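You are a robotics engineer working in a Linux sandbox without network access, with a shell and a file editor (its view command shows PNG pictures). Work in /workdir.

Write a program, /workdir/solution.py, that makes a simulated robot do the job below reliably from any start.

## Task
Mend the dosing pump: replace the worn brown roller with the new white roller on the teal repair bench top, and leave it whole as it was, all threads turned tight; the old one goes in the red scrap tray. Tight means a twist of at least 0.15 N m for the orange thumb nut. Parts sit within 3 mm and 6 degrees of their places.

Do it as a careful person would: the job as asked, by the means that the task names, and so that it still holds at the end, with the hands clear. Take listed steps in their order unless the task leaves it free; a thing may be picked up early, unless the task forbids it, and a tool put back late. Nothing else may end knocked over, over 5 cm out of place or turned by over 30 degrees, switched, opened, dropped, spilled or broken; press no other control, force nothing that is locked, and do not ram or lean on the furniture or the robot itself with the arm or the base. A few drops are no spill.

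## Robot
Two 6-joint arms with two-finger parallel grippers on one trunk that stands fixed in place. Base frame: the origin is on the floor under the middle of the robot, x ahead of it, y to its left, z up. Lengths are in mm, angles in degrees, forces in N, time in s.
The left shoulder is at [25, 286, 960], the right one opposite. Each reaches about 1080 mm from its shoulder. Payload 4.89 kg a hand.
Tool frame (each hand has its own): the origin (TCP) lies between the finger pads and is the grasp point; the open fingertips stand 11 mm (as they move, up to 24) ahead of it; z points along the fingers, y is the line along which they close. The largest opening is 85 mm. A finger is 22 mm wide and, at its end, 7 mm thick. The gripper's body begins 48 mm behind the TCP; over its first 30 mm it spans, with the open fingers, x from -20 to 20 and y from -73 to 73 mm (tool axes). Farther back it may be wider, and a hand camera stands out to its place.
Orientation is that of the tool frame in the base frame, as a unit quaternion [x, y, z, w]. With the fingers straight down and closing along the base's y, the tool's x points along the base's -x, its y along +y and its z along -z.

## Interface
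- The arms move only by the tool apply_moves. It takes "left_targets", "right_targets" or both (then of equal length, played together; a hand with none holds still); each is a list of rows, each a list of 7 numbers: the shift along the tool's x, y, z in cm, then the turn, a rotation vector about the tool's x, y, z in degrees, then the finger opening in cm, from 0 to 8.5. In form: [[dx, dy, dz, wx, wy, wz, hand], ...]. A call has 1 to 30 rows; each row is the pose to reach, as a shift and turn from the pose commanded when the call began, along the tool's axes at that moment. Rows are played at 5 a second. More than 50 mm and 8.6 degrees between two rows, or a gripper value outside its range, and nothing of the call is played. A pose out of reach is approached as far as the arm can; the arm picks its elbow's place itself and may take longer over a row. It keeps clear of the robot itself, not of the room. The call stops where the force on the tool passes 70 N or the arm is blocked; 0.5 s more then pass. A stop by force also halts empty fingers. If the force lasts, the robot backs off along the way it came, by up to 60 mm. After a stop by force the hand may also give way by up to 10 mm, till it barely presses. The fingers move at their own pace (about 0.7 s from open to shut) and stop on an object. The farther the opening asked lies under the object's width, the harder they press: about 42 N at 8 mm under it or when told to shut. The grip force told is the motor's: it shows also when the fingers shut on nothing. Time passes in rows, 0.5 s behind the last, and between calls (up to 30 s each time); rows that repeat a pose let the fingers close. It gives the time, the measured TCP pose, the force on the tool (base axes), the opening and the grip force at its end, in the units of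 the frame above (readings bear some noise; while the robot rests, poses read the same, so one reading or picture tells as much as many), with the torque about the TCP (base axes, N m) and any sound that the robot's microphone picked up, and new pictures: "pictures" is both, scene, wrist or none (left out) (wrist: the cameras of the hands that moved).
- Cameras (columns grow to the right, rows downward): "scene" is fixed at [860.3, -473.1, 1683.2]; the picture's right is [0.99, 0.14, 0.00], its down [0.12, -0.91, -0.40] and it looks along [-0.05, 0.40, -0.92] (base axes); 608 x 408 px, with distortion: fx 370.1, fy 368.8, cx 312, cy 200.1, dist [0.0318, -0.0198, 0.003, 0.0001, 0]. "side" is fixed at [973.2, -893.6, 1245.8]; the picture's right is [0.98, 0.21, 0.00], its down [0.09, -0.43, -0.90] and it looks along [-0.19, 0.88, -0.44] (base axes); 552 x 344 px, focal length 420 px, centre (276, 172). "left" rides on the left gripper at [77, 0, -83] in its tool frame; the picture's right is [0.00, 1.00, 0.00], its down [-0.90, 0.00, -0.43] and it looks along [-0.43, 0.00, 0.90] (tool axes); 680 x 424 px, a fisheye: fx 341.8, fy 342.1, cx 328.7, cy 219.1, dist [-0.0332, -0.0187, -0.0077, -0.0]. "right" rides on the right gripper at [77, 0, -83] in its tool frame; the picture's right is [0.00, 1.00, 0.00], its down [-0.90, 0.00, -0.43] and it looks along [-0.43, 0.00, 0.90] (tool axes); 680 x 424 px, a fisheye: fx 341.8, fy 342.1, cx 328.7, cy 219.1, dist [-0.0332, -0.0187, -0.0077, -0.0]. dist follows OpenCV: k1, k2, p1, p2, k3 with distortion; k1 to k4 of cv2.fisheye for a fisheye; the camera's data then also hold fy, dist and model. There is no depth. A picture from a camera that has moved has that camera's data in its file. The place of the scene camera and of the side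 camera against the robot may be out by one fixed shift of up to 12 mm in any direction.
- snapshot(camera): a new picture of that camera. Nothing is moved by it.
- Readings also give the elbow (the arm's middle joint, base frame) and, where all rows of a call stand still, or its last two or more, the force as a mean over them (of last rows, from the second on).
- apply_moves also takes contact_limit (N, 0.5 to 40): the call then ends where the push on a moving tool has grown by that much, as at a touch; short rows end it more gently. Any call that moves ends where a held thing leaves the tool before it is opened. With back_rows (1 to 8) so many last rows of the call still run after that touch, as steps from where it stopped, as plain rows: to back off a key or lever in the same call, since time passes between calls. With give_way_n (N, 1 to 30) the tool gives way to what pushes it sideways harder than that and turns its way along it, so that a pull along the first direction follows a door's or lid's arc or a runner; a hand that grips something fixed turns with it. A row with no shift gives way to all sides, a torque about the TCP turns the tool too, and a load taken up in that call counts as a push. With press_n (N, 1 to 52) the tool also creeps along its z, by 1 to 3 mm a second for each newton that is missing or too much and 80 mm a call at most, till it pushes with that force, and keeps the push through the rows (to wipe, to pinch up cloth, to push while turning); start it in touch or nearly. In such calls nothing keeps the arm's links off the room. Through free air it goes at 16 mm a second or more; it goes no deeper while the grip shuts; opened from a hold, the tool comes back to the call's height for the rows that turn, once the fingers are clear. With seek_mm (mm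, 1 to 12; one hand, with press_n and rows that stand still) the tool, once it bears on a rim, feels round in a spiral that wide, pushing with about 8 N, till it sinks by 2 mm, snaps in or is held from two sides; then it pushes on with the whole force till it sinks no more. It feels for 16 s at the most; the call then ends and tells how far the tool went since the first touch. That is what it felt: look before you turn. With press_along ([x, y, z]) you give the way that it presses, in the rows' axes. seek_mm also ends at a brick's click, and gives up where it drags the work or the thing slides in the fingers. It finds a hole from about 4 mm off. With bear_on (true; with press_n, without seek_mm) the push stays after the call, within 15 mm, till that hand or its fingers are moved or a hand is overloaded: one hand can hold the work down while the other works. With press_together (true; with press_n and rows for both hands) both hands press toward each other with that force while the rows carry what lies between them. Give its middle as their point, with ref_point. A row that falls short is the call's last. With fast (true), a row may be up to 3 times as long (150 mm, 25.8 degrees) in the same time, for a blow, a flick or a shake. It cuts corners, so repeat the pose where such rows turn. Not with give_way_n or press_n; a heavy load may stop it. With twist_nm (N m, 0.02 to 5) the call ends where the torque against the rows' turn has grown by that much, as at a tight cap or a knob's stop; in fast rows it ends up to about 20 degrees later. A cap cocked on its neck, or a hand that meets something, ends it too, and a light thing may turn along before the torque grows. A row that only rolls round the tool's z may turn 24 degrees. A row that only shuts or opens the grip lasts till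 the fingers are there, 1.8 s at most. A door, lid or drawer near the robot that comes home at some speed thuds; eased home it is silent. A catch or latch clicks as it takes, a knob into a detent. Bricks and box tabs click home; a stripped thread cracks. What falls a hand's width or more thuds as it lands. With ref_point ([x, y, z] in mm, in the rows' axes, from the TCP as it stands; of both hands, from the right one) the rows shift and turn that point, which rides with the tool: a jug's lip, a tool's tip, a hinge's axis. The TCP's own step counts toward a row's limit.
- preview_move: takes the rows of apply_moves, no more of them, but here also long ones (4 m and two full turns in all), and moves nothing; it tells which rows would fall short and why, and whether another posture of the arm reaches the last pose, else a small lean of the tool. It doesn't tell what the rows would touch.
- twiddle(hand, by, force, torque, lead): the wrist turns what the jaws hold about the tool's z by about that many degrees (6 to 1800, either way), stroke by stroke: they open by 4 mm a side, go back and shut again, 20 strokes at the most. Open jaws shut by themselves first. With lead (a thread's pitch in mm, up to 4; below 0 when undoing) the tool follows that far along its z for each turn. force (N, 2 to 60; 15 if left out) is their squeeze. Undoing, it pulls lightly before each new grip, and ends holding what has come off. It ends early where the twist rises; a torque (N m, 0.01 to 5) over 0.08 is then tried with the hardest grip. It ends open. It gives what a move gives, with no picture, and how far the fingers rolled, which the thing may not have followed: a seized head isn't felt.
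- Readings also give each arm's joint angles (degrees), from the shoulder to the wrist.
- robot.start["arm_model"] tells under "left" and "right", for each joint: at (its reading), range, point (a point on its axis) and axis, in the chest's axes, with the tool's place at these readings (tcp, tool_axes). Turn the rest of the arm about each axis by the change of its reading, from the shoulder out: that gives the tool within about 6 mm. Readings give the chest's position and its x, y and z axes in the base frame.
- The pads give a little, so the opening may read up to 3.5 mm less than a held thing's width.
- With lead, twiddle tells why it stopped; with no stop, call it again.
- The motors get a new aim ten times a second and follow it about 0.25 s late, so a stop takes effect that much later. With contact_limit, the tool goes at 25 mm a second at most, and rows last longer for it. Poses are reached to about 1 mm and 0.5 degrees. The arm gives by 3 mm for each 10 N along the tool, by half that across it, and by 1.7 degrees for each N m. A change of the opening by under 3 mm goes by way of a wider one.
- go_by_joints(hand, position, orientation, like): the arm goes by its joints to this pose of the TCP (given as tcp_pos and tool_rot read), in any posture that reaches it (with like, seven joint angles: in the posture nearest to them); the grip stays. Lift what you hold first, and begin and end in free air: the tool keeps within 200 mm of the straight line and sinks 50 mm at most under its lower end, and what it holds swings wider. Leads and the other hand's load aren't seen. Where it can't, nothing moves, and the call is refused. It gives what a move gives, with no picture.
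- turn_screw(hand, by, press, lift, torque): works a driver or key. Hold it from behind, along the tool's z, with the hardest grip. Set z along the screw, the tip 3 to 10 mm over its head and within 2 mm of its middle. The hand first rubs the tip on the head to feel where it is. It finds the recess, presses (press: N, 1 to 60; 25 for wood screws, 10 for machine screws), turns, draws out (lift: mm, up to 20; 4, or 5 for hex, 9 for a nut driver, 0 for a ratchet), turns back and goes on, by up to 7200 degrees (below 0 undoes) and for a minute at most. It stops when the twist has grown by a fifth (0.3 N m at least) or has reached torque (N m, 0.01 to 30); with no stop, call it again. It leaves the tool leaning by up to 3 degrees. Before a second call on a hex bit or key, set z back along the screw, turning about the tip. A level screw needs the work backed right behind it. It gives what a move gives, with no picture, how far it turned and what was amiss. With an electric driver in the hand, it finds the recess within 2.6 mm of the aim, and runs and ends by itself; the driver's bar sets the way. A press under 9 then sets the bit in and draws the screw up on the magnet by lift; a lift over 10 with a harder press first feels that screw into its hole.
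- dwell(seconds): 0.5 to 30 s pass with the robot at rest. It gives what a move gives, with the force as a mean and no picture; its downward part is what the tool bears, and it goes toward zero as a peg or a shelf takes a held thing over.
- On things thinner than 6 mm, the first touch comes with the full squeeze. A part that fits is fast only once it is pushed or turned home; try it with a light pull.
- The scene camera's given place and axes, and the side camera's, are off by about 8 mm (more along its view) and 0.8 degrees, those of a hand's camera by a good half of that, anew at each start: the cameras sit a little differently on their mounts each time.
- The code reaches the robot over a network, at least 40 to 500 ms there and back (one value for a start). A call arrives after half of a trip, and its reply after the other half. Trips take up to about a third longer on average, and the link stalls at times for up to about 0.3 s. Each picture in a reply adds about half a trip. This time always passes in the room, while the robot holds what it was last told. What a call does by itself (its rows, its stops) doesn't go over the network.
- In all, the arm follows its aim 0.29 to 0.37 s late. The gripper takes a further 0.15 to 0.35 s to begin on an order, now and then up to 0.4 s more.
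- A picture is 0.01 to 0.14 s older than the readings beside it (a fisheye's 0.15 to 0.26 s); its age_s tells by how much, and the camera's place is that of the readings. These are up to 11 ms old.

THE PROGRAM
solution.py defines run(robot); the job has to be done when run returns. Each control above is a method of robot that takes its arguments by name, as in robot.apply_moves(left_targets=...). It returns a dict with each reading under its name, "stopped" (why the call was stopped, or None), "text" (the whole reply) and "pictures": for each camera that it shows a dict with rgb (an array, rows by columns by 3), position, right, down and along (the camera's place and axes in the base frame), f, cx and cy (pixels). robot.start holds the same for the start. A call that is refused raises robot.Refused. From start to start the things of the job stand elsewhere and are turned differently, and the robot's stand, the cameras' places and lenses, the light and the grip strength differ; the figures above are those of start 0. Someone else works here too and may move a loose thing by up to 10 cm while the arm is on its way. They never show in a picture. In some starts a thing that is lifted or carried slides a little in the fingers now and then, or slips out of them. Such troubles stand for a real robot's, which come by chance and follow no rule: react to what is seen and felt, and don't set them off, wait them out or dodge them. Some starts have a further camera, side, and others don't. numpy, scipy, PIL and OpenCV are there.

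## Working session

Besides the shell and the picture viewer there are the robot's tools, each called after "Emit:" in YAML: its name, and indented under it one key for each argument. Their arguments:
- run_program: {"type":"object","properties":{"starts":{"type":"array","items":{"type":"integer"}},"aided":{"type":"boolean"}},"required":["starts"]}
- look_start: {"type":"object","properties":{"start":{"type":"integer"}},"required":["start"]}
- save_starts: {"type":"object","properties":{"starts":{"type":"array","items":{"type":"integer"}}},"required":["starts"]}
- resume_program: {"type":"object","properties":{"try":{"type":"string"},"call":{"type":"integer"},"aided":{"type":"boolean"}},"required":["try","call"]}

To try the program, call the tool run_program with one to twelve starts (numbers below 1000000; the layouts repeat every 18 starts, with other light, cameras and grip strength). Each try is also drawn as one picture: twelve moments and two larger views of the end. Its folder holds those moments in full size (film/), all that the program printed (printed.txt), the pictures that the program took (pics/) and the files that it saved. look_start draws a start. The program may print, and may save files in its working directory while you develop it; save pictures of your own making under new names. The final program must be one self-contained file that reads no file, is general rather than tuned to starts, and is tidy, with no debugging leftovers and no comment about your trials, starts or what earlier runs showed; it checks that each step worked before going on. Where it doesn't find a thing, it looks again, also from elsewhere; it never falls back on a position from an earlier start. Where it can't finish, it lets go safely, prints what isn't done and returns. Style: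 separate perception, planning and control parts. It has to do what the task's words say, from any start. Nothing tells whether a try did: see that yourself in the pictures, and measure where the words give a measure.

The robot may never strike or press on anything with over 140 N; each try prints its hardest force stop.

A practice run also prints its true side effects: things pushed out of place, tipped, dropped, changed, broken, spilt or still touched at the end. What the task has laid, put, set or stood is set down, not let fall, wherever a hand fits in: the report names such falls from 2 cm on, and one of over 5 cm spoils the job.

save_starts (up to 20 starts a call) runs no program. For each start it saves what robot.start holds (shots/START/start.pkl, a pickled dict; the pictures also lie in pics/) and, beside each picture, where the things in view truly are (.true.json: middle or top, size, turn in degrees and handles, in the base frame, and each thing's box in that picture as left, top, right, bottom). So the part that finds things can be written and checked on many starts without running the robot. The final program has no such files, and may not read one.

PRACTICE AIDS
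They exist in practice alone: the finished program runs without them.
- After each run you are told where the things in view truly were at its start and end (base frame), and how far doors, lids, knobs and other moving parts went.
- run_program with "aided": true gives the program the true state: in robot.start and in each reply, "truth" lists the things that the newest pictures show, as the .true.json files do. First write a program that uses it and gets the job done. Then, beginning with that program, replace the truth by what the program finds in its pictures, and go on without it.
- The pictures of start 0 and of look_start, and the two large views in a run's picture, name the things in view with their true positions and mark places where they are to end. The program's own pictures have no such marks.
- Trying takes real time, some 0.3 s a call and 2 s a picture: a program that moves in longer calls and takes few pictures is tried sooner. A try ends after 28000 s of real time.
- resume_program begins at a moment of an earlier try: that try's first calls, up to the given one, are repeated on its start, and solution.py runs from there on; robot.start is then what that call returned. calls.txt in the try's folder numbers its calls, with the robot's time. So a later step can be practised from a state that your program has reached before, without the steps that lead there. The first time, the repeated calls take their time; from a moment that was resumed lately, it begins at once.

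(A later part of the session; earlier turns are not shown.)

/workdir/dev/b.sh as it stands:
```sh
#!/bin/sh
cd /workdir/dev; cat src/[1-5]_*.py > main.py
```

```bash
cd /workdir/dev; cat src/3_planning.py src/5_job.py
```

```text
# ======================================================================================================================
# Planning: what the arm reaches, and grips, places and paths that keep the hand clear
# ======================================================================================================================

LEANS = (0, 22, 12, 30, -15, -30, -45, -60)
LOWEST_LEAN, HIGHEST_LEAN = -66, 31
WRIST_RANGE = 168
CARRY_HEIGHT, TRAVEL_MARGIN = 36, 12
# Where each part waits if there is room, in the pump's frame.
PARKING = {'left thumb nut': (-130, -40, 0), 'right thumb nut': (105, -110, 0),
           'cover': (0, -140, 0), 'rotor disc': (-125, -125, 0)}
SPARE_PARKING = (-140, 20, 0)
# Views for calibration: heading against the way out from the shoulder, lean, and shift outward and to the left.
CALIBRATION_VIEWS = ((0, 22, 0, 0), (0, 0, -45, 0), (90, 0, 0, 30), (90, -30, -15, 0),
                     (-90, -30, -15, 0), (-90, 0, 0, -30), (-160, 0, -40, 0))


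class Kinematics:
    """The arm in closed form: a pan joint, two links in one plane and a wrist of three joints."""

    def __init__(self, start, side):
        chest = Pose(start['chest position'], np.array(start['chest axes']).T)
        model = start['arm_model'][side]
        point, axis, tcp = chest.apply(model['point']), np.array(model['axis']) @ chest.R.T, chest.apply(model['tcp'])
        self.shoulder = point[0]
        self.span = sum(length(np.cross(point[b] - point[a], axis[1])) for a, b in ((1, 3), (3, 4)))
        self.offset = (point[5] - point[0]) @ axis[1]
        self.wrist_link, self.hand_link = (abs((tcp - point[5]) @ axis[joint]) for joint in (5, 6))

    def outward(self, point):
        return bearing(point - self.shoulder)

    def _wrist(self, p, fingers):
        """The first wrist joint in the arm's plane, and the way from it to the tool's axis."""
        centre = p - self.hand_link * fingers
        pan = self.outward(centre) - np.degrees(np.arcsin(self.offset / max(length((centre - self.shoulder)[:2]), 200)))
        normal = turned(Z, pan) @ Y
        link = unit(np.cross(fingers, normal))
        return centre - self.offset * normal - self.wrist_link * link, link

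    def roll(self, tool):
        """The angle of the last joint."""
        return bearing(self._wrist(tool.p, tool.axis)[1] @ tool.R * (-1, 1, 1))

    def with_roll(self, p, fingers, roll):
        link = self._wrist(p, fingers)[1]
        return Pose(p, np.array([-link, np.cross(link, fingers), fingers]).T @ turned(Z, roll))

    def reaches(self, tool, level):
        wrist = self._wrist(tool.p, tool.axis)[0]
        return (300 < length(wrist - self.shoulder) < self.span - 7 and wrist[2] > level + 135
                and abs(self.roll(tool)) <= WRIST_RANGE + 3)


class Relief:
    """The height of whatever stands on the bench, millimetre by millimetre, without the part that is to be taken."""

    def __init__(self, scene, without=None):
        bench = scene.bench
        self.level, self.corner = bench.level, bench.corner
        things = [thing for thing in (scene.pump, scene.tray, *scene.parts) if thing.pose]
        for thing in things:
            bench.account_for(thing)
        solids = scene.solids([thing for thing in things if thing is not without])
        solids += [scene.pump.pose.spun(scene.disc.seat.yaw).apply(pin) for pin in PIN_SOLIDS]
        known = np.zeros((bench.SIZE, bench.SIZE), np.float32)
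        for solid in sorted(solids, key=lambda solid: solid[:, 2].max()):
            cv2.fillConvexPoly(known, bench.footprint(solid), float(solid[:, 2].max()))
        self._maps = {0: np.maximum(known, bench.strange_heights())}

    def _cells(self, points):
        return tuple(np.clip(np.round(points[:, :2] - self.corner), 0, Bench.SIZE - 1).astype(int).T[::-1])

    def height(self, points, spread):
        """The greatest height within the spread of each point."""
        if spread not in self._maps:
            disc = cv2.getStructuringElement(cv2.MORPH_ELLIPSE, (2 * spread + 1,) * 2)
            self._maps[spread] = cv2.dilate(self._maps[0], disc)
        return self._maps[spread][self._cells(points)]

    @cached_property
    def _clearances(self):
        return cv2.distanceTransform(np.uint8(self._maps[0] < self.level + 1), cv2.DIST_L2, 5)

    def clearance(self, points):
        """How far the bench is bare around each point."""
        return self._clearances[self._cells(points)]

    def gap(self, points, spread):
        return (points[:, 2] - self.height(points, spread)).min()

    def has_room(self, tool, openings):
        """Whether the hand fits at that pose, and so anywhere straight above it, at each of the openings."""
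        return (all(self.gap(tool.apply(np.vstack(finger_solids(round(opening)))), 1) >= 1 for opening in openings)
                and self.gap(tool.apply(HAND_BODY), 8) >= 6)

    def rise_to_travel(self, tool, carried):
        """How far the hand, with the solids that it carries, has to rise from that pose to move about freely."""
        points = tool.apply(np.vstack([HAND_BODY, *carried]))
        return max(0, TRAVEL_MARGIN - self.gap(points, 12), self.level + CARRY_HEIGHT - points[:, 2].min())


class Planner:
    """Plans for the scene as it stands. A grip is given as "held", the part's pose in the tool frame."""

    def __init__(self, kinematics, scene, without=None):
        self.kinematics, self.relief = kinematics, Relief(scene, without)
        self.pump, self.tray = scene.pump.pose, scene.tray.pose

    def headings(self, favourite=None, step=15):
        favourite = self.pump.yaw + 90 if favourite is None else favourite
        return [favourite + turn for turn in sorted(range(step - 180, 181, step), key=abs)]

    def can_work_at(self, tool, openings, rise=30):
        return (all(self.kinematics.reaches(tool.raised(height), self.relief.level) for height in (0, rise))
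                and self.relief.has_room(tool, openings))

    def path(self, start, goal, carried, stride):
        """Poses that lead up, across just clear of everything, and down to the goal, within the wrist's range."""
        roll, shift, tip = self.kinematics.roll(start), goal.p - start.p, goal.axis - start.axis
        turn = self.kinematics.roll(goal) - roll
        steps = max(length(shift[:2]) / stride, (abs(turn) + angle_between(start.axis, goal.axis)) / 7)
        if steps < 0.3:
            return [goal]
        poses = [self.kinematics.with_roll(start.p + share * shift, unit(start.axis + share * tip), roll + share * turn)
                 for share in np.linspace(0, 1, 2 + int(steps))]
        rises = ndimage.maximum_filter1d([self.relief.rise_to_travel(pose, carried) for pose in poses], 3)
        return [pose.raised(rise) for pose, rise in zip(poses, rises)] + [goal]

    def viewpoints(self, point, distance):
        """Up to two poses from which the camera sees the point from clearly different sides."""
        found = []
        for lean, heading in itertools.product((0, 20, 30), self.headings()):
            R = pointing_down(heading, lean)
            tool = Pose(point - distance * R[:, 2], R)
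            tool = tool.raised(self.relief.rise_to_travel(tool, finger_solids(FULL_OPENING)))
            sight = unit(point - (tool * CAMERA_ON_HAND).p)
            if (tool.p[2] < point[2] + distance + 70 and self.kinematics.reaches(tool, self.relief.level)
                    and all(angle_between(sight, other) > 28 for _, other in found)):
                found.append((tool, sight))
            if len(found) == 2:
                break
        return [tool for tool, _ in found]

    def calibration_poses(self):
        """Poses over the pump with the hand turned and leaned in many ways."""
        top, outward = self.pump.p + (NUT_SEAT + NUT_TOP) * Z, self.kinematics.outward(self.pump.p)
        tools = [Pose(top + turned(Z, outward) @ (out, left, 0), pointing_down(outward + heading, lean)) * Pose(-62 * Z)
                 for heading, lean, out, left in CALIBRATION_VIEWS]
        return [tool for tool in tools if self.kinematics.reaches(tool, self.relief.level)]

    def ring_of_stations(self):
        """Points to look at, in order to see the bench all round the pump."""
        return [self.pump.apply(turned(Z, angle) @ X * radius + 10 * Z)
                for radius in (170, 330) for angle in (-90, -150, -30, 180, 0)]

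    def grasp(self, part, next_place):
        """A tool pose and opening to take the part so that next_place(part, held) has an answer, or None."""
        for lean, spare in itertools.product(LEANS, (16, 9)):
            for tool in itertools.islice(self._grips(part, lean, spare), 3 if part.pose.tilt < 5 else 80):
                if next_place(part, tool.inverse() * part.pose):
                    return tool, part.shape.width + spare
        return None

    def _grips(self, part, lean, spare):
        """Tool poses at that lean which hold the part well and have room, the most central grips first."""
        shape, pose = part.shape, part.pose
        attitudes, band_middle = self._attitudes(part, lean), pose.apply(np.mean(shape.band) * Z)
        for deeper, aside in itertools.product((0, -2, 3, -3.5, -5, -6), (0, 4, -4, 7, -7, 9, -9, 11, -11)):
            for R in attitudes:
                tool = Pose(band_middle - R @ (aside, 0, fingertip(shape.width) - shape.depth - deeper), R)
                if (self._holds_well(shape, tool.inverse() * pose)
                        and self.can_work_at(tool, (shape.width + spare, shape.width), shape.entry + 10)):
                    yield tool
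                    if not 5 <= pose.tilt <= 175:
                        break

    def pinch(self, part):
        """A tool pose and opening for any grip at all on the top of a part that is hemmed in, or None."""
        points = part.pose.apply(part.shape.points)
        for depth, spare in itertools.product((12, 9, 6), (9, 5)):
            level = points[:, 2].max() - depth
            top = points[points[:, 2] > level]
            middle = np.r_[top.mean(0)[:2], level]
            spans = {heading: (top - middle) @ pointing_down(heading)[:, 1] for heading in self.headings()}
            narrowest_first = sorted(spans, key=lambda heading: np.ptp(spans[heading]) // 3)
            for lean, aside, heading in itertools.product(LEANS[:6], (0, 5, -5, 10, -10, 14, -14), narrowest_first):
                R, width = pointing_down(heading, lean), np.ptp(spans[heading])
                tool = Pose(middle - R @ (aside, width / 2 - spans[heading].max(), fingertip(width)), R)
                if width + spare < FULL_OPENING and self.can_work_at(tool, (width + spare, width)):
                    return tool, width + spare
        return None

    def _attitudes(self, part, lean):
        """Tool axes whose fingers close across the part."""
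        shape, pose = part.shape, part.pose
        if shape is COVER:
            across = [pose.R[:, 1], -pose.R[:, 1]]
        elif 5 <= pose.tilt <= 175:
            across = [side * unit(np.cross(pose.axis, Z)) for side in (1, -1)]
        else:
            hole_in_view = [pose.yaw + angle + 180 for angle in PIN_ANGLES] if shape is DISC else []
            return [pointing_down(heading, lean) for heading in hole_in_view + self.headings()]
        attitudes = [pointing_down(bearing(line) - 90, lean) for line in across]
        return sorted((swing(R[:, 1], line) @ R for R, line in zip(attitudes, across)),
                      key=lambda R: abs(self.kinematics.roll(Pose(pose.p, R))))

    @staticmethod
    def _holds_well(shape, held):
        """Whether enough of the part's band lies between the pads."""
        x, _, z = held.apply(np.outer(np.linspace(*shape.band, 20), Z)).T
        share = np.mean((np.abs(x) < PAD_HALF_WIDTH - 0.5) & (z < fingertip(shape.width) - 0.5))
        return share * np.ptp(shape.band) >= min(0.6 * np.ptp(shape.band), 9)

    def on_seat(self, part, held, slack=0):
        """The tool pose that has the held part on its seat, or None. The fingers may lack slack mm of headroom."""
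        shape, seat = part.shape, self.pump * part.seat
        if shape is NUT and (angle_between(held.axis, -Z) > 2.5 or length(held.apply(NUT_TOP * Z)[:2]) > 1.5):
            return None
        tools = [seat.spun(spin) * held.inverse() for spin in range(0, 360, shape.symmetry or 10)]
        if shape is NUT:
            # This leaves the wrist a full stroke for starting the thread.
            tools.sort(key=lambda tool: abs(self.kinematics.roll(tool) + WRIST_RANGE - 5))
        elif not shape.symmetry:
            tools.sort(key=lambda tool: angle_between(np.cross(tool.R[:, 1], Z), (self.pump.p - seat.p) * (1, 1, 0)))
        openings = (shape.width + 8, shape.width)
        return next((tool for tool in tools if tool.axis[2] < -0.85
                     and self.can_work_at(tool.raised(slack), openings, shape.entry + 15 - slack)), None)

    def on_bench(self, part, held, tilt=0):
        """A tool pose that sets the held part down on bare bench at that tilt (None: at any), or None."""
        shape, level, wish = part.shape, self.relief.level, self.pump.apply(PARKING.get(part.name, SPARE_PARKING))
        around = block((-200, 200), (-200, 200), (0, 0), step=15)
        spots = wish + around[np.argsort(length(around))]
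        spots = spots[self.relief.clearance(spots) > 44][:200]
        headings = self.headings(self.pump.yaw, 90) if shape is COVER else self.headings(step=30)
        for lean in self._leans(shape, held, tilt):
            attitudes = [pointing_down(heading, lean) for heading in headings]
            choices = list(itertools.product(spots, attitudes))
            if tilt != 0:
                # A part that lies is easiest to right when its top faces the robot.
                outward = turned(Z, self.kinematics.outward(wish)) @ X
                choices.sort(key=lambda choice: round(choice[1] @ held.axis @ outward, 1))
            for spot, R in choices:
                tool = self._standing(shape, held, R, spot, level)
                if (self.can_work_at(tool, (shape.width + 16, shape.width), 60)
                        and self.relief.clearance((tool * held).apply(shape.points)).min() > 22):
                    return tool
        return None

    def in_tray(self, part, held, tilts=(0, 90, None)):
        """A tool pose that sets the held part down on the tray's floor at one of the tilts, or None."""
        shape, floor = part.shape, self.tray.p[2] + TRAY_FLOOR
        inside = block((-36, 36), (-22, 22), (0, 0), step=12)
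        spots = self.tray.apply(inside[np.argsort(length(inside))])
        headings = self.headings(self.kinematics.outward(self.tray.p), step=30)
        leans = [lean for tilt in tilts for lean in self._leans(shape, held, tilt)]
        for lean, spot, heading in itertools.product(leans, spots, headings):
            tool = self._standing(shape, held, pointing_down(heading, lean), spot, floor)
            if self.can_work_at(tool, (shape.width + 12,), 45):
                return tool
        return None

    def _leans(self, shape, held, tilt):
        """The leans of the tool that give the held part that tilt and let it meet the ground before the fingers do."""
        upright = np.degrees(np.arctan2(-held.axis[0], -held.axis[2]))
        fingers = np.vstack(finger_solids(round(shape.width)))
        period = 180 if shape.reversible else 360
        leans = LEANS if tilt is None else {round(wrapped(upright + side * tilt, period), 1) for side in (1, -1)}
        return [lean for lean in leans if LOWEST_LEAN <= lean <= HIGHEST_LEAN
                and self._standing(shape, held, pointing_down(0, lean), np.zeros(3), 0).apply(fingers)[:, 2].min() >= 1]

    @staticmethod
    def _standing(shape, held, R, spot, level):
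        """The tool pose with axes R that has the part's middle over the spot and its lowest point on the level."""
        placed = Pose(R=R) * held
        return Pose([*(spot - placed.apply(shape.middle))[:2], level - placed.apply(shape.points)[:, 2].min()], R)


# ======================================================================================================================
# The job
# ======================================================================================================================

STEPS = (
    ('find the pump, the tray and the new roller', Worker.survey),
    ('take off the left thumb nut', lambda worker: worker.take_off(worker.scene.nuts[0])),
    ('take off the right thumb nut', lambda worker: worker.take_off(worker.scene.nuts[1])),
    ('take off the cover', lambda worker: worker.take_off(worker.scene.cover)),
    ('take off the rotor disc', Worker.take_off_disc),
    ('put the worn roller in the scrap tray', Worker.scrap_worn_roller),
    ('fit the white roller', lambda worker: worker.put_on(worker.scene.new_roller)),
    ('fit the rotor disc', lambda worker: worker.put_on(worker.scene.disc)),
    ('fit the cover', lambda worker: worker.put_on(worker.scene.cover)),
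    ('fit and tighten the left thumb nut', lambda worker: worker.put_on(worker.scene.nuts[0])),
    ('fit and tighten the right thumb nut', lambda worker: worker.put_on(worker.scene.nuts[1])),
)


def run(robot):
    worker, to_do = Worker(robot), dict(STEPS)
    try:
        for name, step in STEPS:
            step(worker)
            del to_do[name]
        print('The pump is mended.')
    except Exception as trouble:
        print(f'Stopped, because {trouble}. Not done: {"; ".join(to_do)}.')
    try:
        worker.stand_back()
    except (Setback, robot.Refused) as trouble:
        print(f'The hand has stopped short of its resting place: {trouble}.')
```

```bash
cd /workdir/dev; sed -n 1,340p src/4_control.py
```

```text
# ======================================================================================================================
# Control: moves of the arm, and the skills built on them
# ======================================================================================================================

# The torque at which a nut is felt to seat, the one aimed at, and the least accepted if the pads slip before that.
SEATING_TORQUE, AIMED_TORQUE, ENOUGH_TORQUE = 0.12, 0.33, 0.24
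NUT_OPENING = 36
WRIST_PLAY = 0.6


class Unfinished(Exception):
    """A step can't be done."""


class Setback(Exception):
    """A step has failed in a way that another attempt may mend."""


def retried(action, times):
    """Calls action(number of the attempt) until it gets through without a setback."""
    for number in range(times):
        try:
            return action(number)
        except Setback as setback:
            if number == times - 1:
                raise Unfinished(setback) from setback
            print(f'Trying again: {setback}.')


class Arm:
    """One arm. Every move is worked out from the pose last measured, so each one also corrects the one before."""

    def __init__(self, robot, side):
        self.robot, self.side = robot, side
        self.bias, self._idle_twist = np.zeros(3), 0.0
        self.opening = min(robot.start[f'{side}_width'], FULL_OPENING)
        self._note(robot.start)

    def _note(self, reply):
        axes = Rotation.from_quat(reply[f'{self.side}_tool_rot']).as_matrix()
        self._reading = Pose(reply[f'{self.side}_tcp_pos'], axes)
        self.width, self.roll = reply[f'{self.side}_width'], reply[f'{self.side}_joint angles'][-1]
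        self.twist = reply[f'{self.side}_torque'][2] - self._idle_twist
        if self.opening > 0:
            self._idle_twist += 0.1 * self.twist
        return bool(reply['stopped'])

    @property
    def pose(self):
        return Pose(self._reading.p + self.bias, self._reading.R)

    def _play(self, steps, **options):
        """Plays poses given in the tool frame. True if the call was stopped."""
        rows = [[*map(float, step.p / 10), *map(float, rotation_vector(step.R)), self.opening / 10] for step in steps]
        return self._note(self.robot.apply_moves(**{f'{self.side}_targets': rows}, **options))

    def follow(self, poses, stride=30, **options):
        """Moves through the poses in rows of at most the stride. True if it was stopped on the way."""
        rows = []
        for a, b in zip([self.pose, *poses], poses):
            count = 1 + int(max(length(b.p - a.p) / stride, a.turn_to(b) / 8) - 1e-6)
            rows += [a.toward(b, share) for share in np.linspace(0, 1, count + 1)[1:]]
        for first in range(0, len(rows), 27):
            batch = rows[first:first + 27]
            if first:
                batch.insert(0, self.pose.toward(batch[0], 0.5))
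            if length(batch[0].p - self.pose.p) > 48 or self.pose.turn_to(batch[0]) > 8.5:
                return True
            if self._play([self.pose.inverse() * pose for pose in batch], **options):
                return True
        return False

    def feel(self, goal, limit, stride=1.5):
        """Creeps toward the goal. True if it touched something. A turn within the wrist's play is left out."""
        if self.pose.turn_to(goal) < WRIST_PLAY:
            goal = Pose(goal.p + (goal.axis - self.pose.axis) * fingertip(self.width), self.pose.R)
        return self.follow([goal], stride, contact_limit=limit)

    def grip(self, opening):
        self.opening = float(np.clip(opening, 0, FULL_OPENING))
        self._play([Pose()])

    def let_go(self, opening):
        """Opens the fingers and draws them up clear of what they were round."""
        self.grip(opening)
        self.follow([self.pose.raised(30)], 12)

    def spin(self, angle, pivot=(0, 0, 0), pitch=0.0, step=23.9, **options):
        """Rolls about the tool's z through the pivot, along a thread of that pitch. True if it was stopped."""
        angles = np.linspace(0, angle, 2 + int(abs(angle) / step))[1:]
        steps = [Pose(pivot).raised(pitch * a / 360).spun(a) * Pose(pivot).inverse() for a in angles]
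        return self._play(steps, **options)

    def press(self, **options):
        """Pushes straight down with a light, steady force."""
        self._play([Pose()] * 4, press_n=8, press_along=[float(v) for v in -self.pose.R[2]], **options)

    def seek(self):
        """Presses, and feels round for the hole or pin below."""
        self.press(seek_mm=4)

    def look(self, mount):
        """A picture from the hand at rest. The camera's stated place is steadier than the TCP's, and corrects it."""
        self._note(self.robot.dwell(seconds=0.5))
        view = View(self.robot.snapshot(camera=self.side)['pictures'][self.side], mount, self.width)
        self.bias += 0.2 * np.clip(view.tool.p - self.pose.p, -2, 2)
        return view


class Worker:
    """The skills of the job. Each checks its own result, and raises Setback or Unfinished if it has failed."""

    def __init__(self, robot):
        self.robot, self.arm = robot, Arm(robot, 'right')
        self.kinematics = Kinematics(robot.start, 'right')
        self.mount, self.scene, self.just_found = np.zeros(6), None, None
        self.load = self.held = self.held_width = None

    # Moving and looking

    def planner(self, without=None):
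        return Planner(self.kinematics, self.scene, without)

    def check_load(self):
        """Raises Setback if the part has left the fingers."""
        if self.load and self.arm.width < self.held_width / 2:
            part, self.load = self.load, None
            part.lose(self.arm.pose * self.held)
            raise Setback(f'the {part.name} slipped out of the fingers')

    def travel(self, goal, opening=None):
        arm = self.arm
        carried = [*finger_solids(round(arm.width))]
        if self.load:
            carried.append(self.held.apply(self.load.shape.points))
        elif opening is not None:
            arm.opening = min(opening, FULL_OPENING)
            carried += finger_solids(round(arm.opening))
        stride = 22 if self.load else 32
        for _ in range(3):
            stopped = arm.follow(self.planner().path(arm.pose, goal, carried, stride), stride + 3)
            self.check_load()
            if stopped:
                arm.follow([arm.pose.raised(30)])
            elif length(arm.pose.p - goal.p) < 4 and arm.pose.turn_to(goal) < 1.5:
                return
        raise Setback('the hand could not get where it was going')

    def look(self):
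        view = self.arm.look(self.mount)
        self.check_load()
        if self.scene:
            self.scene.bench.add_view(view)
        return view

    def look_from(self, tool):
        self.travel(tool, FULL_OPENING)
        return self.look()

    def fixed_view(self, camera='scene'):
        return View(self.robot.snapshot(camera=camera)['pictures'][camera])

    def overview(self, point):
        """Pictures of a wide stretch of bench around the point, one after the other."""
        return (self.look_from(tool) for tool in self.planner().viewpoints(point, 190))

    def watch_pump(self, view):
        """Follows the pump in that view and returns how far it has moved. Raises Setback if it had to be sought."""
        before = self.scene.pump.pose
        if self.scene.track_pump(view):
            return length(self.scene.pump.pose.p - before.p)
        self.arm.follow([self.arm.pose.raised(50)])
        if not any(self.scene.find_pump(view) for view in self.overview(before.p + 40 * Z)):
            raise Unfinished('the pump is out of sight')
        raise Setback('the pump was not where it had been')

    def examine_rotor(self, reading):
        """Takes a reading of the rotor, from one side after the other until it succeeds."""
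        def attempt(number):
            tools = self.planner().viewpoints(self.scene.pump.pose.p + DISC_SEAT * Z, 70)
            if not tools:
                raise Unfinished('the rotor is out of reach')
            view = self.look_from(tools[number % len(tools)])
            self.watch_pump(view)
            if not reading(view):
                raise Setback('the rotor did not show what was looked for')

        retried(attempt, 4)

    # Getting to know the bench

    def survey(self):
        """Finds the pump, the tray and the new roller, and maps the bench."""
        self.withdraw_left_arm()
        views = retried(lambda _: self.locate_pump(), 3)
        scene = self.scene
        if not any(scene.find_tray(view) for view in reversed(views)):
            self.search_tray()
        spots = [point for view in views for point in scene.spots(scene.new_roller, view)]
        scene.new_roller.lose(Pose(next(filter(scene.plausible, spots), scene.pump.pose.p)))
        self.search(scene.new_roller)

    def withdraw_left_arm(self):
        """Draws the idle hand back in front of its own shoulder, where it is in nobody's way."""
        left = Arm(self.robot, 'left')
        home = Pose(Kinematics(self.robot.start, 'left').shoulder + (420, 10, 120), left.pose.R)
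        left.follow([left.pose.raised(max(0, home.p[2] - left.pose.p[2])), home], 40)

    def first_views(self):
        """Ever more pictures in which the pump may show: from the fixed cameras, then from a sweep of the hand."""
        yield self.fixed_view()
        if 'side' in self.robot.start['pictures']:
            yield self.fixed_view('side')
        for heading in (0, -25, 25, 50):
            point = self.kinematics.shoulder + turned(Z, heading) @ (560, 0, 130)
            self.arm.follow([Pose(point, pointing_down(heading, 15))])
            yield self.look()
            yield self.fixed_view()

    def locate_pump(self):
        """Closes in on the pump and calibrates the hand camera on it. Returns the two widest views."""
        first, rough = first_with_pump(self.first_views())
        if rough is None:
            raise Setback('the pump is nowhere to be seen')
        self.scene = Scene(rough)
        self.scene.bench.add_view(first)
        self.scene.find_tray(first)
        high, near = first_with_pump(self.overview(rough.p + 50 * Z))
        if near is None:
            raise Setback('the hand camera does not find the pump')
        self.scene.place_pump(near)
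        views = [high, *map(self.look_from, self.planner().calibration_poses())]
        mount, pump, misfit = calibrate(views, near, self.scene.pump_outline())
        if len(views) < 5 or misfit > 0.8:
            raise Setback('the hand camera could not be calibrated on the pump')
        self.mount, self.scene = mount, Scene(pump)
        first.pose = Pose(first.pose.p + pump.p - rough.p, first.pose.R)
        for view in (first, *views):
            self.scene.bench.add_view(view)
        return first, high

    def search_tray(self):
        scene = self.scene
        stations = ([scene.tray.pose.p] if scene.tray.pose else []) + self.planner().ring_of_stations()
        if not any(scene.find_tray(view) for station in stations for view in self.overview(station)):
            raise Unfinished('the scrap tray is nowhere to be seen')

    def stations(self, part):
        """Where to look for a part: where it was last, where the fixed camera shows its like, then all round."""
        scene, last = self.scene, part.last_seen.p
        yield np.r_[last[:2], scene.bench.level + (50 if scene.over_pump(last) else 12)]
        spots = filter(scene.plausible, scene.spots(part, self.fixed_view()))
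        yield from sorted(spots, key=lambda point: length(point - last))[:3]
        yield scene.pump.pose.p + 50 * Z
        yield from self.planner().ring_of_stations()

    def search(self, part):
        """Finds a lost part in whatever pose it has come to rest."""
        self.just_found = part
        if part.shape.colour is PALE and self.feel_for(part):
            return
        for station in self.stations(part):
            for _ in range(3):
                views = [self.look_from(tool) for tool in self.planner().viewpoints(station, 70)]
                pose = self.scene.recognise(part, views) if len(views) == 2 else None
                if pose is None:
                    break
                middle = pose.apply(part.shape.middle)
                if length(middle - station) < 50:
                    return self.scene.note_found(part, pose)
                station = middle
        raise Unfinished(f'the {part.name} is nowhere to be seen')

    def height_above_seat(self, part):
        """Presses on a part's seat with a fingertip either side of what stands up through it. None if it is empty."""
        pump, shape = self.scene.pump.pose, part.shape
        top = self.scene.seat_of(part).apply(shape.points[:, 2].max() * Z)
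        opening, heading = (30, pump.yaw + 90) if shape is COVER else (8, bearing(pump.p - top))
        tool = Pose(top + fingertip(opening) * Z, pointing_down(heading))
        self.travel(tool.raised(shape.entry + 15), opening)
        self.arm.feel(tool.raised(-4), 6)
        height = self.arm.pose.p[2] - tool.p[2]
        self.arm.follow([tool.raised(shape.entry + 15)], 12)
        return height if height > -2.5 else None

    def feel_for(self, part):
        """A pale part hardly shows against the pump, so one lost over its seat is felt for. True if it is there."""
        if not part.seat or length((part.last_seen.p - self.scene.seat_of(part).p)[:2]) > 25:
            return False
        height = self.height_above_seat(part)
        if height is not None:
            self.scene.mount(part, height if height > 2 else 0)
        return height is not None

    @staticmethod
    def lose_track(part, why):
        part.lose(part.pose)
        raise Setback(f'the {part.name} {why}')

    def persist(self, part, attempt, done):
        """Makes attempts with the part until done() holds, finding it again whenever it has been lost."""
        def until_done(_):
            for _ in range(3):
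                if self.load is None and part.pose is None:
                    self.search(part)
                if self.load is None and done():
                    return
                attempt()
            raise Setback(f'the {part.name} is not where it should be')

        retried(until_done, 12)

    # Picking up and setting down

    def descend(self, goal, limit=6):
        """Comes down onto the goal in stages, each correcting the last. True if something was in the way."""
        for height, stride in ((9, 5), (3, 3), (0, 2)):
            if self.arm.pose.p[2] > goal.p[2] + height + 1 and self.arm.feel(goal.raised(height), limit, stride):
                return self.arm.pose.p[2] > goal.p[2] + 2.5
        return False

    def take(self, part, tool, opening, squarely=True):
        """Looks once more, grips the part and lifts it free. A part just found may be hidden in that last look."""
        arm, scene, shape, planned = self.arm, self.scene, part.shape, part.pose
        self.travel(tool.raised(28), opening)
        view = self.look()
        if part.mounted:
            self.watch_pump(view)
        elif not scene.confirm(part, view) and part is not self.just_found:
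            self.lose_track(part, 'was not where it had been')
        blocked = self.descend(part.pose * planned.inverse() * tool)
        if not blocked:
            arm.grip(0)
        if blocked or arm.width < 6 or (squarely and abs(arm.width - shape.width) > 4):
            arm.let_go(opening)
            if part.mounted and blocked:
                raise Setback(f'the fingers did not get round the {part.name}')
            self.lose_track(part, 'could not be gripped')
        if not part.mounted and part.pose.tilt < 1:
            scene.confirm(part, self.look())
```

```bash
cd /workdir/dev; sed -n 341,650p src/4_control.py; cat drill.py mode_COVER.py harness.py
```

```text
        self.hold(part, arm.pose.inverse() * part.pose)
        self.lift(shape.entry + 5)

    def hold(self, part, held):
        """Notes the part as the hand's load. The fingers have centred it between them."""
        held.p[1] -= held.apply(np.mean(part.shape.band) * Z)[1]
        self.load, self.held, self.held_width, self.just_found = part, held, self.arm.width, None
        part.pose, part.mounted = None, False

    def lift(self, height):
        goal = self.arm.pose.raised(height)
        for limit in (8, 12, 16):
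            touched = self.arm.feel(goal, limit, 4)
            self.check_load()
            if not touched:
                return
        part = self.load
        self.release()
        self.lose_track(part, 'did not come free')

    def release(self, spare=12):
        """Lets go of the load where it is."""
        part, arm = self.load, self.arm
        part.pose, self.load = arm.pose * self.held, None
        arm.let_go(arm.width + spare)

    def lower(self, tool):
        """Lowers the load until it is borne. Returns how far above the planned pose that was."""
        arm = self.arm
        if not arm.feel(tool.raised(5), 3, 4):
            self.check_load()
            arm.feel(tool.raised(-10), 2.5, 1.2)
        self.check_load()
        return arm.pose.p[2] - tool.p[2]

    def park(self, tilt=0):
        """Sets the load down on bare bench, at that tilt if it can be done, and sees where it has come to rest."""
        part, planner = self.load, self.planner()
        tool = planner.on_bench(part, self.held, tilt) or planner.on_bench(part, self.held, None)
        if tool is None:
            raise Unfinished(f'there is no room for the {part.name}')
        self.travel(tool.raised(22))
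        height = self.lower(tool)
        self.release()
        pose = part.pose
        if pose.tilt < 10 and abs(height) < 3:
            part.pose = Pose([*pose.p[:2], self.scene.bench.level], swing(pose.axis, Z) @ pose.R)
            if self.scene.confirm(part, self.look()):
                return
        part.lose(pose)
        self.search(part)

    def start_afresh(self, why):
        """Sets the load down, to be looked at and gripped anew."""
        part = self.load
        self.park()
        self.lose_track(part, why)

    def fetch(self, part, *next_places):
        """Takes the part so that it can go on to one of the places, first rearranging it if need be."""
        for _ in range(5):
            planner = self.planner(without=part)
            for place in next_places:
                grasp = planner.grasp(part, partial(place, planner))
                if grasp:
                    return self.take(part, *grasp)
            self.rearrange(part, planner)
        raise Unfinished(f'the {part.name} can not be set up for a good grip')

    def rearrange(self, part, planner):
        """Turns a fallen part toward upright or, failing that, moves it out into the open."""
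        for tilt in (0, 20, 90, 100):
            if 15 < part.pose.tilt - tilt < HIGHEST_LEAN - LOWEST_LEAN:
                grasp = planner.grasp(part, partial(planner.on_bench, tilt=tilt))
                if grasp:
                    self.take(part, *grasp)
                    return self.park(tilt)
        pinch = planner.pinch(part)
        if pinch is None:
            raise Unfinished(f'there is no way to grip the {part.name}')
        self.take(part, *pinch, squarely=False)
        self.park(None)

    # Taking the pump apart

    def take_off(self, part):
        """Moves a part from the pump to the bench."""
        def attempt():
            if part.shape is NUT and part.mounted:
                self.unscrew(part)
            if self.load is None:
                self.fetch(part, Planner.on_bench)
            self.park()

        self.persist(part, attempt, lambda: not self.scene.over_pump(part.middle, part.shape.width / 2))

    def take_off_disc(self):
        self.examine_rotor(self.scene.measure_rotor)
        self.take_off(self.scene.disc)

    def scrap_worn_roller(self):
        """Tells the worn roller from the sound ones and sets it down in the tray."""
        scene, placed = self.scene, []
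        self.examine_rotor(scene.identify_worn_roller)
        part = scene.worn_roller

        def attempt():
            if self.load is None:
                as_it_lies = partial(Planner.in_tray, tilts=[0 if part.pose.tilt < 45 else 90])
                self.fetch(part, as_it_lies, Planner.in_tray)
            tool, expected = self.planner().in_tray(part, self.held), scene.tray.pose.p
            if tool is None:
                raise Unfinished('the tray is out of reach')
            self.travel(tool.raised(36))
            if not scene.find_tray(self.look()):
                self.search_tray()
            if length(scene.tray.pose.p - expected) > 8:
                raise Setback('the tray was not where it had been')
            if self.lower(tool) > 14:
                self.lift(25)
                raise Setback('something was in the way in the tray')
            self.release(spare=10)
            placed.append(True)
            if not scene.shows_in_tray(part, self.look()):
                self.lose_track(part, 'did not show in the tray')

        self.persist(part, attempt, lambda: placed and scene.in_tray(part.middle))

    # Putting it together

    def put_on(self, part):
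        """Moves a part from the bench onto its seat in the pump, and makes sure that it is home."""
        home = []

        def attempt():
            if not part.mounted:
                if self.load is None:
                    self.fetch(part, Planner.on_seat)
                rise = self.insert()
                if part.shape is NUT:
                    rise = self.start_thread()
                self.release(spare=9)
                self.scene.mount(part, rise if rise > 1.5 else 0)
            if part.shape is NUT:
                self.tighten(part)
            elif part.shape is DISC:
                self.check_seated(part)
            elif part.rise:
                self.press_home(part)
            self.scene.mount(part)
            home.append(True)

        self.persist(part, attempt, lambda: home)

    def check_grip(self, view):
        """Takes the load's new place in the fingers if it has clearly slid there. The pump would mask a pale load."""
        if self.load.shape.colour is PALE and self.scene.over_pump(view.tool.p):
            return
        held, score = in_hand(self.load.shape, self.held, view)
        least_turn = 2.5 if self.load.shape is DISC else 5
        if score > 0.85 and (length(held.p - self.held.p) > 3 or self.held.turn_to(held) > least_turn):
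            self.held = held

    def insert(self):
        """Brings the load over its pins and down as far as it goes without turning. Returns how high it has stayed."""
        arm, part, shape = self.arm, self.load, self.load.shape

        def seated():
            choices = (self.planner().on_seat(part, self.held, slack) for slack in (0, 2))
            return next(filter(None, choices), None) or self.start_afresh('did not sit well in the fingers')

        def creep():
            arm.feel(arm.pose.raised(bottom - 3 - arm.pose.p[2]), 4)

        self.check_grip(self.look())
        self.travel(seated().raised(shape.entry + 12))
        view = self.look()
        if self.watch_pump(view) > 5:
            raise Setback('the pump had moved')
        self.check_grip(view)
        tool = seated()
        bottom = tool.p[2] + (THREAD_LENGTH if shape is NUT else 0)
        self.descend(tool.raised(shape.entry + 2), limit=4)
        for push in (creep, arm.press, creep, arm.seek):
            self.check_load()
            if arm.pose.p[2] > bottom + 1.5:
                push()
        self.check_load()
        height = arm.pose.p[2] - bottom
        if not -3 < height < max(2.5, shape.entry - 12):
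            self.lift(shape.entry + 8 - height)
            self.start_afresh('did not go onto its seat')
        return height

    def check_seated(self, part):
        view = self.look()
        self.watch_pump(view)
        if not self.scene.shows_seated(part, view):
            self.lose_track(part, 'did not show on its seat')

    def press_home(self, part):
        height = self.height_above_seat(part)
        if height is None:
            self.lose_track(part, 'was not on its seat')
        if height > 2:
            self.scene.mount(part, height)
            self.take_off(part)
            raise Setback(f'the {part.name} did not go down onto its seat')

    # Threads

    def reach_round(self, nut, roll):
        """Lowers the open fingers round a nut on its stud, with the wrist at that roll."""
        def tool():
            height = np.mean(NUT.band) - NUT.depth + fingertip(NUT.width)
            return self.kinematics.with_roll(nut.pose.p + height * Z, -Z, roll)

        self.travel(tool().raised(25), NUT_OPENING)
        self.watch_pump(self.look())
        if self.descend(tool()):
            self.arm.let_go(NUT_OPENING)
            self.lose_track(nut, 'was not where it had been')

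    def regrip(self, nut, roll):
        """Turns the wrist to that roll with the fingers open round the nut, and grips it."""
        arm = self.arm
        if abs(roll - arm.roll) > 5:
            arm.grip(NUT_OPENING)
            arm.spin(roll - arm.roll)
        arm.grip(0)
        if abs(arm.width - NUT.width) > 3:
            arm.let_go(NUT_OPENING)
            self.lose_track(nut, 'could not be gripped')

    def stroke(self, nut, way, **options):
        """Turns a nut on (way 1) or off (way -1) through the wrist's whole range. True if the turn was stopped."""
        self.regrip(nut, -way * WRIST_RANGE)
        before = self.arm.roll
        stopped = self.arm.spin(way * WRIST_RANGE - before, pitch=THREAD_PITCH, **options)
        advance = THREAD_PITCH * (self.arm.roll - before) / 360
        self.scene.mount(nut, np.clip(nut.rise - advance, 0, THREAD_LENGTH + 1))
        return stopped

    def comes_off(self):
        """A light pull on the gripped nut. True if it followed."""
        start = self.arm.pose.p[2]
        self.arm.feel(self.arm.pose.raised(5), 4)
        return self.arm.pose.p[2] - start > 2.5 or self.arm.width < NUT.width / 2

    def unscrew(self, nut):
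        """Undoes the nut, stroke by stroke, and ends holding it clear of the stud."""
        self.reach_round(nut, WRIST_RANGE)
        for _ in range(12):
            self.stroke(nut, -1)
            held = self.arm.pose.inverse() * nut.pose
            if nut.rise > THREAD_LENGTH - 0.2 and self.comes_off():
                self.hold(nut, held)
                return self.lift(NUT.entry - 3)
        raise Unfinished(f'the {nut.name} does not come off')

    def start_thread(self):
        """Turns the held nut on its stud so that a light pull no longer lifts it. Returns how far up it still is."""
        arm, before = self.arm, self.arm.roll
        arm.press()
        arm.spin(WRIST_RANGE - before, self.held.apply(NUT_TOP * Z) * (1, 1, 0), THREAD_PITCH, twist_nm=SEATING_TORQUE)
        advance = THREAD_PITCH * (arm.roll - before) / 360
        if self.comes_off():
            self.lift(NUT.entry)
            self.start_afresh('did not catch the thread')
        return THREAD_LENGTH - advance

    def tighten(self, nut):
        """Runs the nut down its stud, pulls it tight and lets go."""
        self.reach_round(nut, -WRIST_RANGE)
        tight = any(self.stroke(nut, 1, twist_nm=SEATING_TORQUE) and self.pull_tight(nut) for _ in range(10))
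        self.arm.let_go(NUT_OPENING)
        if not tight:
            raise Unfinished(f'the {nut.name} does not come tight')

    def pull_tight(self, nut):
        """Turns the gripped nut on in small steps. False if the torque doesn't build up."""
        arm, torques = self.arm, []
        if arm.roll > WRIST_RANGE - 80:
            self.regrip(nut, 0)
        while len(torques) < 12 and max(torques, default=0) < AIMED_TORQUE:
            arm.spin(6, step=2.1)
            torques.append(arm.twist)
        return max(torques) >= AIMED_TORQUE or sorted(torques)[-2] >= ENOUGH_TORQUE

    # Leaving

    def stand_back(self):
        """Sets down whatever is still held and takes the hand clear of the bench."""
        arm = self.arm
        with suppress(Setback, Unfinished):
            if self.load:
                self.park()
        if self.load:
            arm.feel(arm.pose.raised(-150), 3, 5)
            self.load = None
        if arm.opening == 0:
            arm.let_go(arm.width + 10)
        if self.scene:
            arm.follow([arm.pose.raised(40)])
            home = self.kinematics.shoulder + turned(Z, self.kinematics.outward(arm.pose.p)) @ (620, 0, 0)
            home[2] = self.scene.bench.level + 300
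            self.travel(self.kinematics.with_roll(home, -Z, arm.roll), FULL_OPENING)



# ---- drop drill (development only) ----
_DR = {'armed': False, 'rng': None}
_play = Arm._play
def _play2(self, steps, **options):
    w = _STATE['worker']
    if _DR['rng'] is None: _DR['rng'] = np.random.default_rng(int(abs(sum(self.robot.start['right_tcp_pos'])) * 10 + float(self.robot.start['pictures']['scene']['rgb'].mean()) * 1000))
    rng, load = _DR['rng'], getattr(w, 'load', None)
    if load and _DR['armed'] and self.side == 'right' and not options and len(steps) > 2:
        cands = []
        for k, (a, b) in enumerate(zip([Pose(), *steps], steps)):
            for s in (0.25, 0.5, 0.75, 1):
                p = (self.pose * a.toward(b, s) * w.held).p
                if w.scene.over_pump(p, 25 if load.shape is COVER else 0) and length((p - w.scene.seat_of(load).p)[:2]) > 3: cands.append((k, a.toward(b, s)))
        if cands:
            k, last = cands[rng.integers(len(cands))]; _DR['armed'] = False
            _play(self, [*steps[:k], last])
            self.opening = self.width + 6; _play(self, [Pose()]); self.opening = 0; _play(self, [Pose()])
            print(f'INJECTED drop of {load.name} at', _r(w.scene.pump.pose.inverse().apply((self.pose * w.held).p)), 'width', self.width)
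            _DR['report'] = load
            return True
    return _play(self, steps, **options)
Arm._play = _play2
_compare0 = _compare
def _compare():
    t, w, part = _STATE['truth'], _STATE['worker'], _DR.get('report')
    if t and part:
        name = next(v for k, v in _NAMES.items() if part.name.endswith(k))
        for x in t:
            if x['name'] == name:
                q = w.scene.pump.pose.inverse().apply(x['centre'])
                if name == 'white roller' and min(length((q - r.seat.p)[:2]) for r in w.scene.rollers if r is not w.scene.worn_roller) < 3 and x['tilt'] < 3: continue
                if name == 'orange thumb nut' and any(n is not part and n.pose and length(n.middle - x['centre']) < 8 for n in w.scene.nuts): continue
                print('LANDED', name, _r(q, 0), 'tilt', x['tilt'], 'yaw', round(wrapped(x['yaw'] - w.scene.pump.pose.yaw))); _DR['report'] = None
    _compare0()
def _drill(get, cycles):
    def step(w):
        part = get(w)
        for _ in range(cycles):
            _DR['armed'] = True; w.take_off(part)
            _DR['armed'] = True; w.put_on(part)
            if _time.time() - _T0 > _BUDGET: break
    return step
_T0, _BUDGET = _time.time(), 2700
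_COVER = STEPS[:3] + (('drill', _drill(lambda w: w.scene.cover, 6)),)
_DISC = STEPS[:4] + (('rotor', lambda w: w.examine_rotor(w.scene.measure_rotor)), ('drill', _drill(lambda w: w.scene.disc, 6)))
_ROLLER = STEPS[:5] + (('rotor', lambda w: w.examine_rotor(w.scene.identify_worn_roller)), ('drill', _drill(lambda w: w.scene.worn_roller, 6)))
_WHITE = STEPS[:6] + (('first', lambda w: (_DR.update(armed=True), w.put_on(w.scene.new_roller))), ('drill', _drill(lambda w: w.scene.new_roller, 6)))
STEPS = _COVER


# ---- development harness ----
import pickle as _pickle, time as _time, functools as _ft, traceback as _tb
_LOG = []
_STATE = {'n': 0, 'truth': None, 'worker': None, 't': 0}
def _log(*a):
    with open('log.txt', 'a') as f: print(*a, file=f)
def _r(v, n=1): return np.round(np.asarray(v, float), n).tolist()
_print = print
def print(*a, **k):
    _print(*a, **k) if not k and not str(a[0]).startswith('Next') else _print(*a, **k) if k else None
    if str(a[0]).startswith('Stopped'): _log(_tb.format_exc()[-1500:])
    if not k: _log('##', _STATE['n'], f"t={_STATE['t']}", *a)
_NAMES = {'thumb nut': 'orange thumb nut', 'cover': 'clear pump cover', 'rotor disc': 'blue rotor disc', 'worn roller': 'worn brown roller', 'white roller': 'white roller'}
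def _compare():
    w, t = _STATE['worker'], _STATE['truth']
    if not t or not w or not w.scene: return
    _STATE['truth'] = None
    out = []
    for part in w.scene.parts:
        pose = w.arm.pose * w.held if part is w.load else part.pose
        name = next((v for k, v in _NAMES.items() if part.name.endswith(k)), None)
        c = [x for x in t if x['name'] == name]
        if pose is None or not c: continue
        mid = pose.apply(part.shape.middle + (0.5 * Z if part.shape is NUT else 0))
        x = min(c, key=lambda x: length(mid - x['centre']))
        if length(mid - x['centre']) > 60 or (part is not w.load and length((mid - w.arm.pose.p)[:2]) > 45): continue
        out.append(f"{'HELD ' if part is w.load else ''}{part.name} err {_r(mid - x['centre'])} yaw {wrapped(pose.yaw - x['yaw'], part.shape.symmetry or 1e-3):.1f} tilt {pose.tilt:.1f}/{x['tilt']}")
    _log('      ~', '; '.join(out), '| pump', _r(w.scene.pump.pose.p), round(w.scene.pump.pose.yaw, 2), 'bias', _r(w.arm.bias, 2))
class _Proxy:
    def __init__(s, robot): s._robot, s.start, s.Refused = robot, robot.start, robot.Refused
    def __getattr__(s, name):
        def call(**kw):
            if name != 'snapshot': _compare()
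            _HOOK(s, name, kw)
            _STATE['n'] += 1
            opts = {k: (_r(v, 2) if k == 'press_along' else v) for k, v in kw.items() if not k.endswith('targets')}
            rows = kw.get('right_targets') or kw.get('left_targets')
            try: r = getattr(s._robot, name)(**kw)
            except s.Refused as e:
                _log(_STATE['n'], 'REFUSED', name, e, rows and _r(rows, 2)); raise
            if name == 'snapshot':
                t = r.get('truth'); _STATE['truth'] = t['things'] if isinstance(t, dict) else t
                _STATE['pics'] = _STATE.get('pics', 0) + 1
                pic = dict(r['pictures'][kw['camera']]); pic['rgb'] = cv2.imencode('.png', pic['rgb'])[1]
                w = _STATE['worker']
                _pickle.dump(dict(tag=kw['camera'], pic=pic, truth=_STATE['truth'], p=w.arm.pose.p, R=w.arm.pose.R, w=w.arm.width, mount=w.mount, pump=w.scene and (w.scene.pump.pose.p, w.scene.pump.pose.R)), open(f"s{_STATE['n']:03d}_{kw['camera']}.pkl", 'wb'))
                _log(_STATE['n'], 'snapshot', kw['camera'])
            else:
                _STATE['t'] = r['t']
                _log(_STATE['n'], f"t={r['t']}", name[:5], (len(rows), _r(rows[-1], 2)) if rows else '', opts or '', '->', r['right_tcp_pos'], 'J7', r['right_joint angles'][-1], 'w', r['right_width'], 'F', r['right_contact_force'], 'T', r['right_torque'], ('STOP ' + r['stopped'][:110]) if r['stopped'] else '', *[l[:200] for l in r['text'].split('\n') if l.startswith(('sound', 'heard', 'note', 'seek'))])
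            return r
        return call
def _HOOK(proxy, name, kw): pass
def _traced(cls, name):
    f = getattr(cls, name)
    @_ft.wraps(f)
    def g(self, *a, **k):
        _log('  >', name, *[getattr(x, 'name', None) or (_r(x.p) if isinstance(x, Pose) else round(x, 2) if isinstance(x, (int, float)) else '') for x in a])
        t0 = _time.process_time(); out = f(self, *a, **k)
        if name in ('grasp', 'pinch', 'lower', 'recognise', 'confirm', 'track_pump', 'twist', 'insert', 'find_tray', 'pull_tight', 'comes_off', 'find_pump', 'height_above_seat'):
            _log('  <', name, (_r(out.p), _r(out.axis, 2)) if isinstance(out, Pose) else (_r(out[0].p), _r(out[0].axis, 2), out[1]) if isinstance(out, tuple) else out, f'cpu {_time.process_time() - t0:.1f}')
        return out
    setattr(cls, name, g)
for _c, _ns in ((Worker, 'search take park insert lift lower release stroke reach_round pull_tight press_home check_grip take_off put_on scrap_worn_roller comes_off start_thread check_seated height_above_seat'), (Planner, 'grasp pinch'), (Scene, 'recognise confirm track_pump find_tray find_pump'), (Arm, 'twist')):
    for _n in _ns.split():
        if hasattr(_c, _n): _traced(_c, _n)
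_calibrate, _in_hand, _match = calibrate, in_hand, match
def calibrate(*a):
    out = _calibrate(*a); _log('  calibrate', len(a[0]), _r(out[0], 2), _r(out[1].p, 2), round(out[1].yaw, 2), round(out[2], 2)); _print('cal', _r(out[0], 2), _r(out[1].p, 2), round(out[1].yaw, 2), round(out[2], 2)); return out
def in_hand(shape, held, view):
    out = _in_hand(shape, held, view); _log('    in_hand', _r(out[0].p - held.p), _r(rotation_vector(out[0].R @ held.R.T))); return out
def match(*a):
    out = _match(*a); _log('    match', a[0].colour.hues, round(out, 2)); return out
_init, _run = Worker.__init__, run
def _init2(self, robot): _STATE['worker'] = self; _init(self, robot)
Worker.__init__ = _init2
def run(robot):
    t0 = _time.time()
    try: _run(_Proxy(robot))
    except Exception: _log(_tb.format_exc()); _print(_tb.format_exc()[-900:])
    _print('calls', _STATE['n'], 'pics', _STATE.get('pics'), 'sim', _STATE['t'], 'wall', round(_time.time() - t0), 'cpu', round(_time.process_time()))
```

```bash
cd /workdir/dev; ./b.sh; cp main.py ../solution.py; rm -rf src_v4; cp -r src src_v4; cp main.py main_v4.py; python -c "import ast;ast.parse(open('../solution.py').read())"; ls /workdir/runs | tail -8; df -h /workdir | tail -1
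```

```text
018_start1029
018_start1031
018_start1039
018_start1050
019_start42
019_start43
019_start44
019_start45
/dev/vda        252G  5.2G   77G   7% /
```

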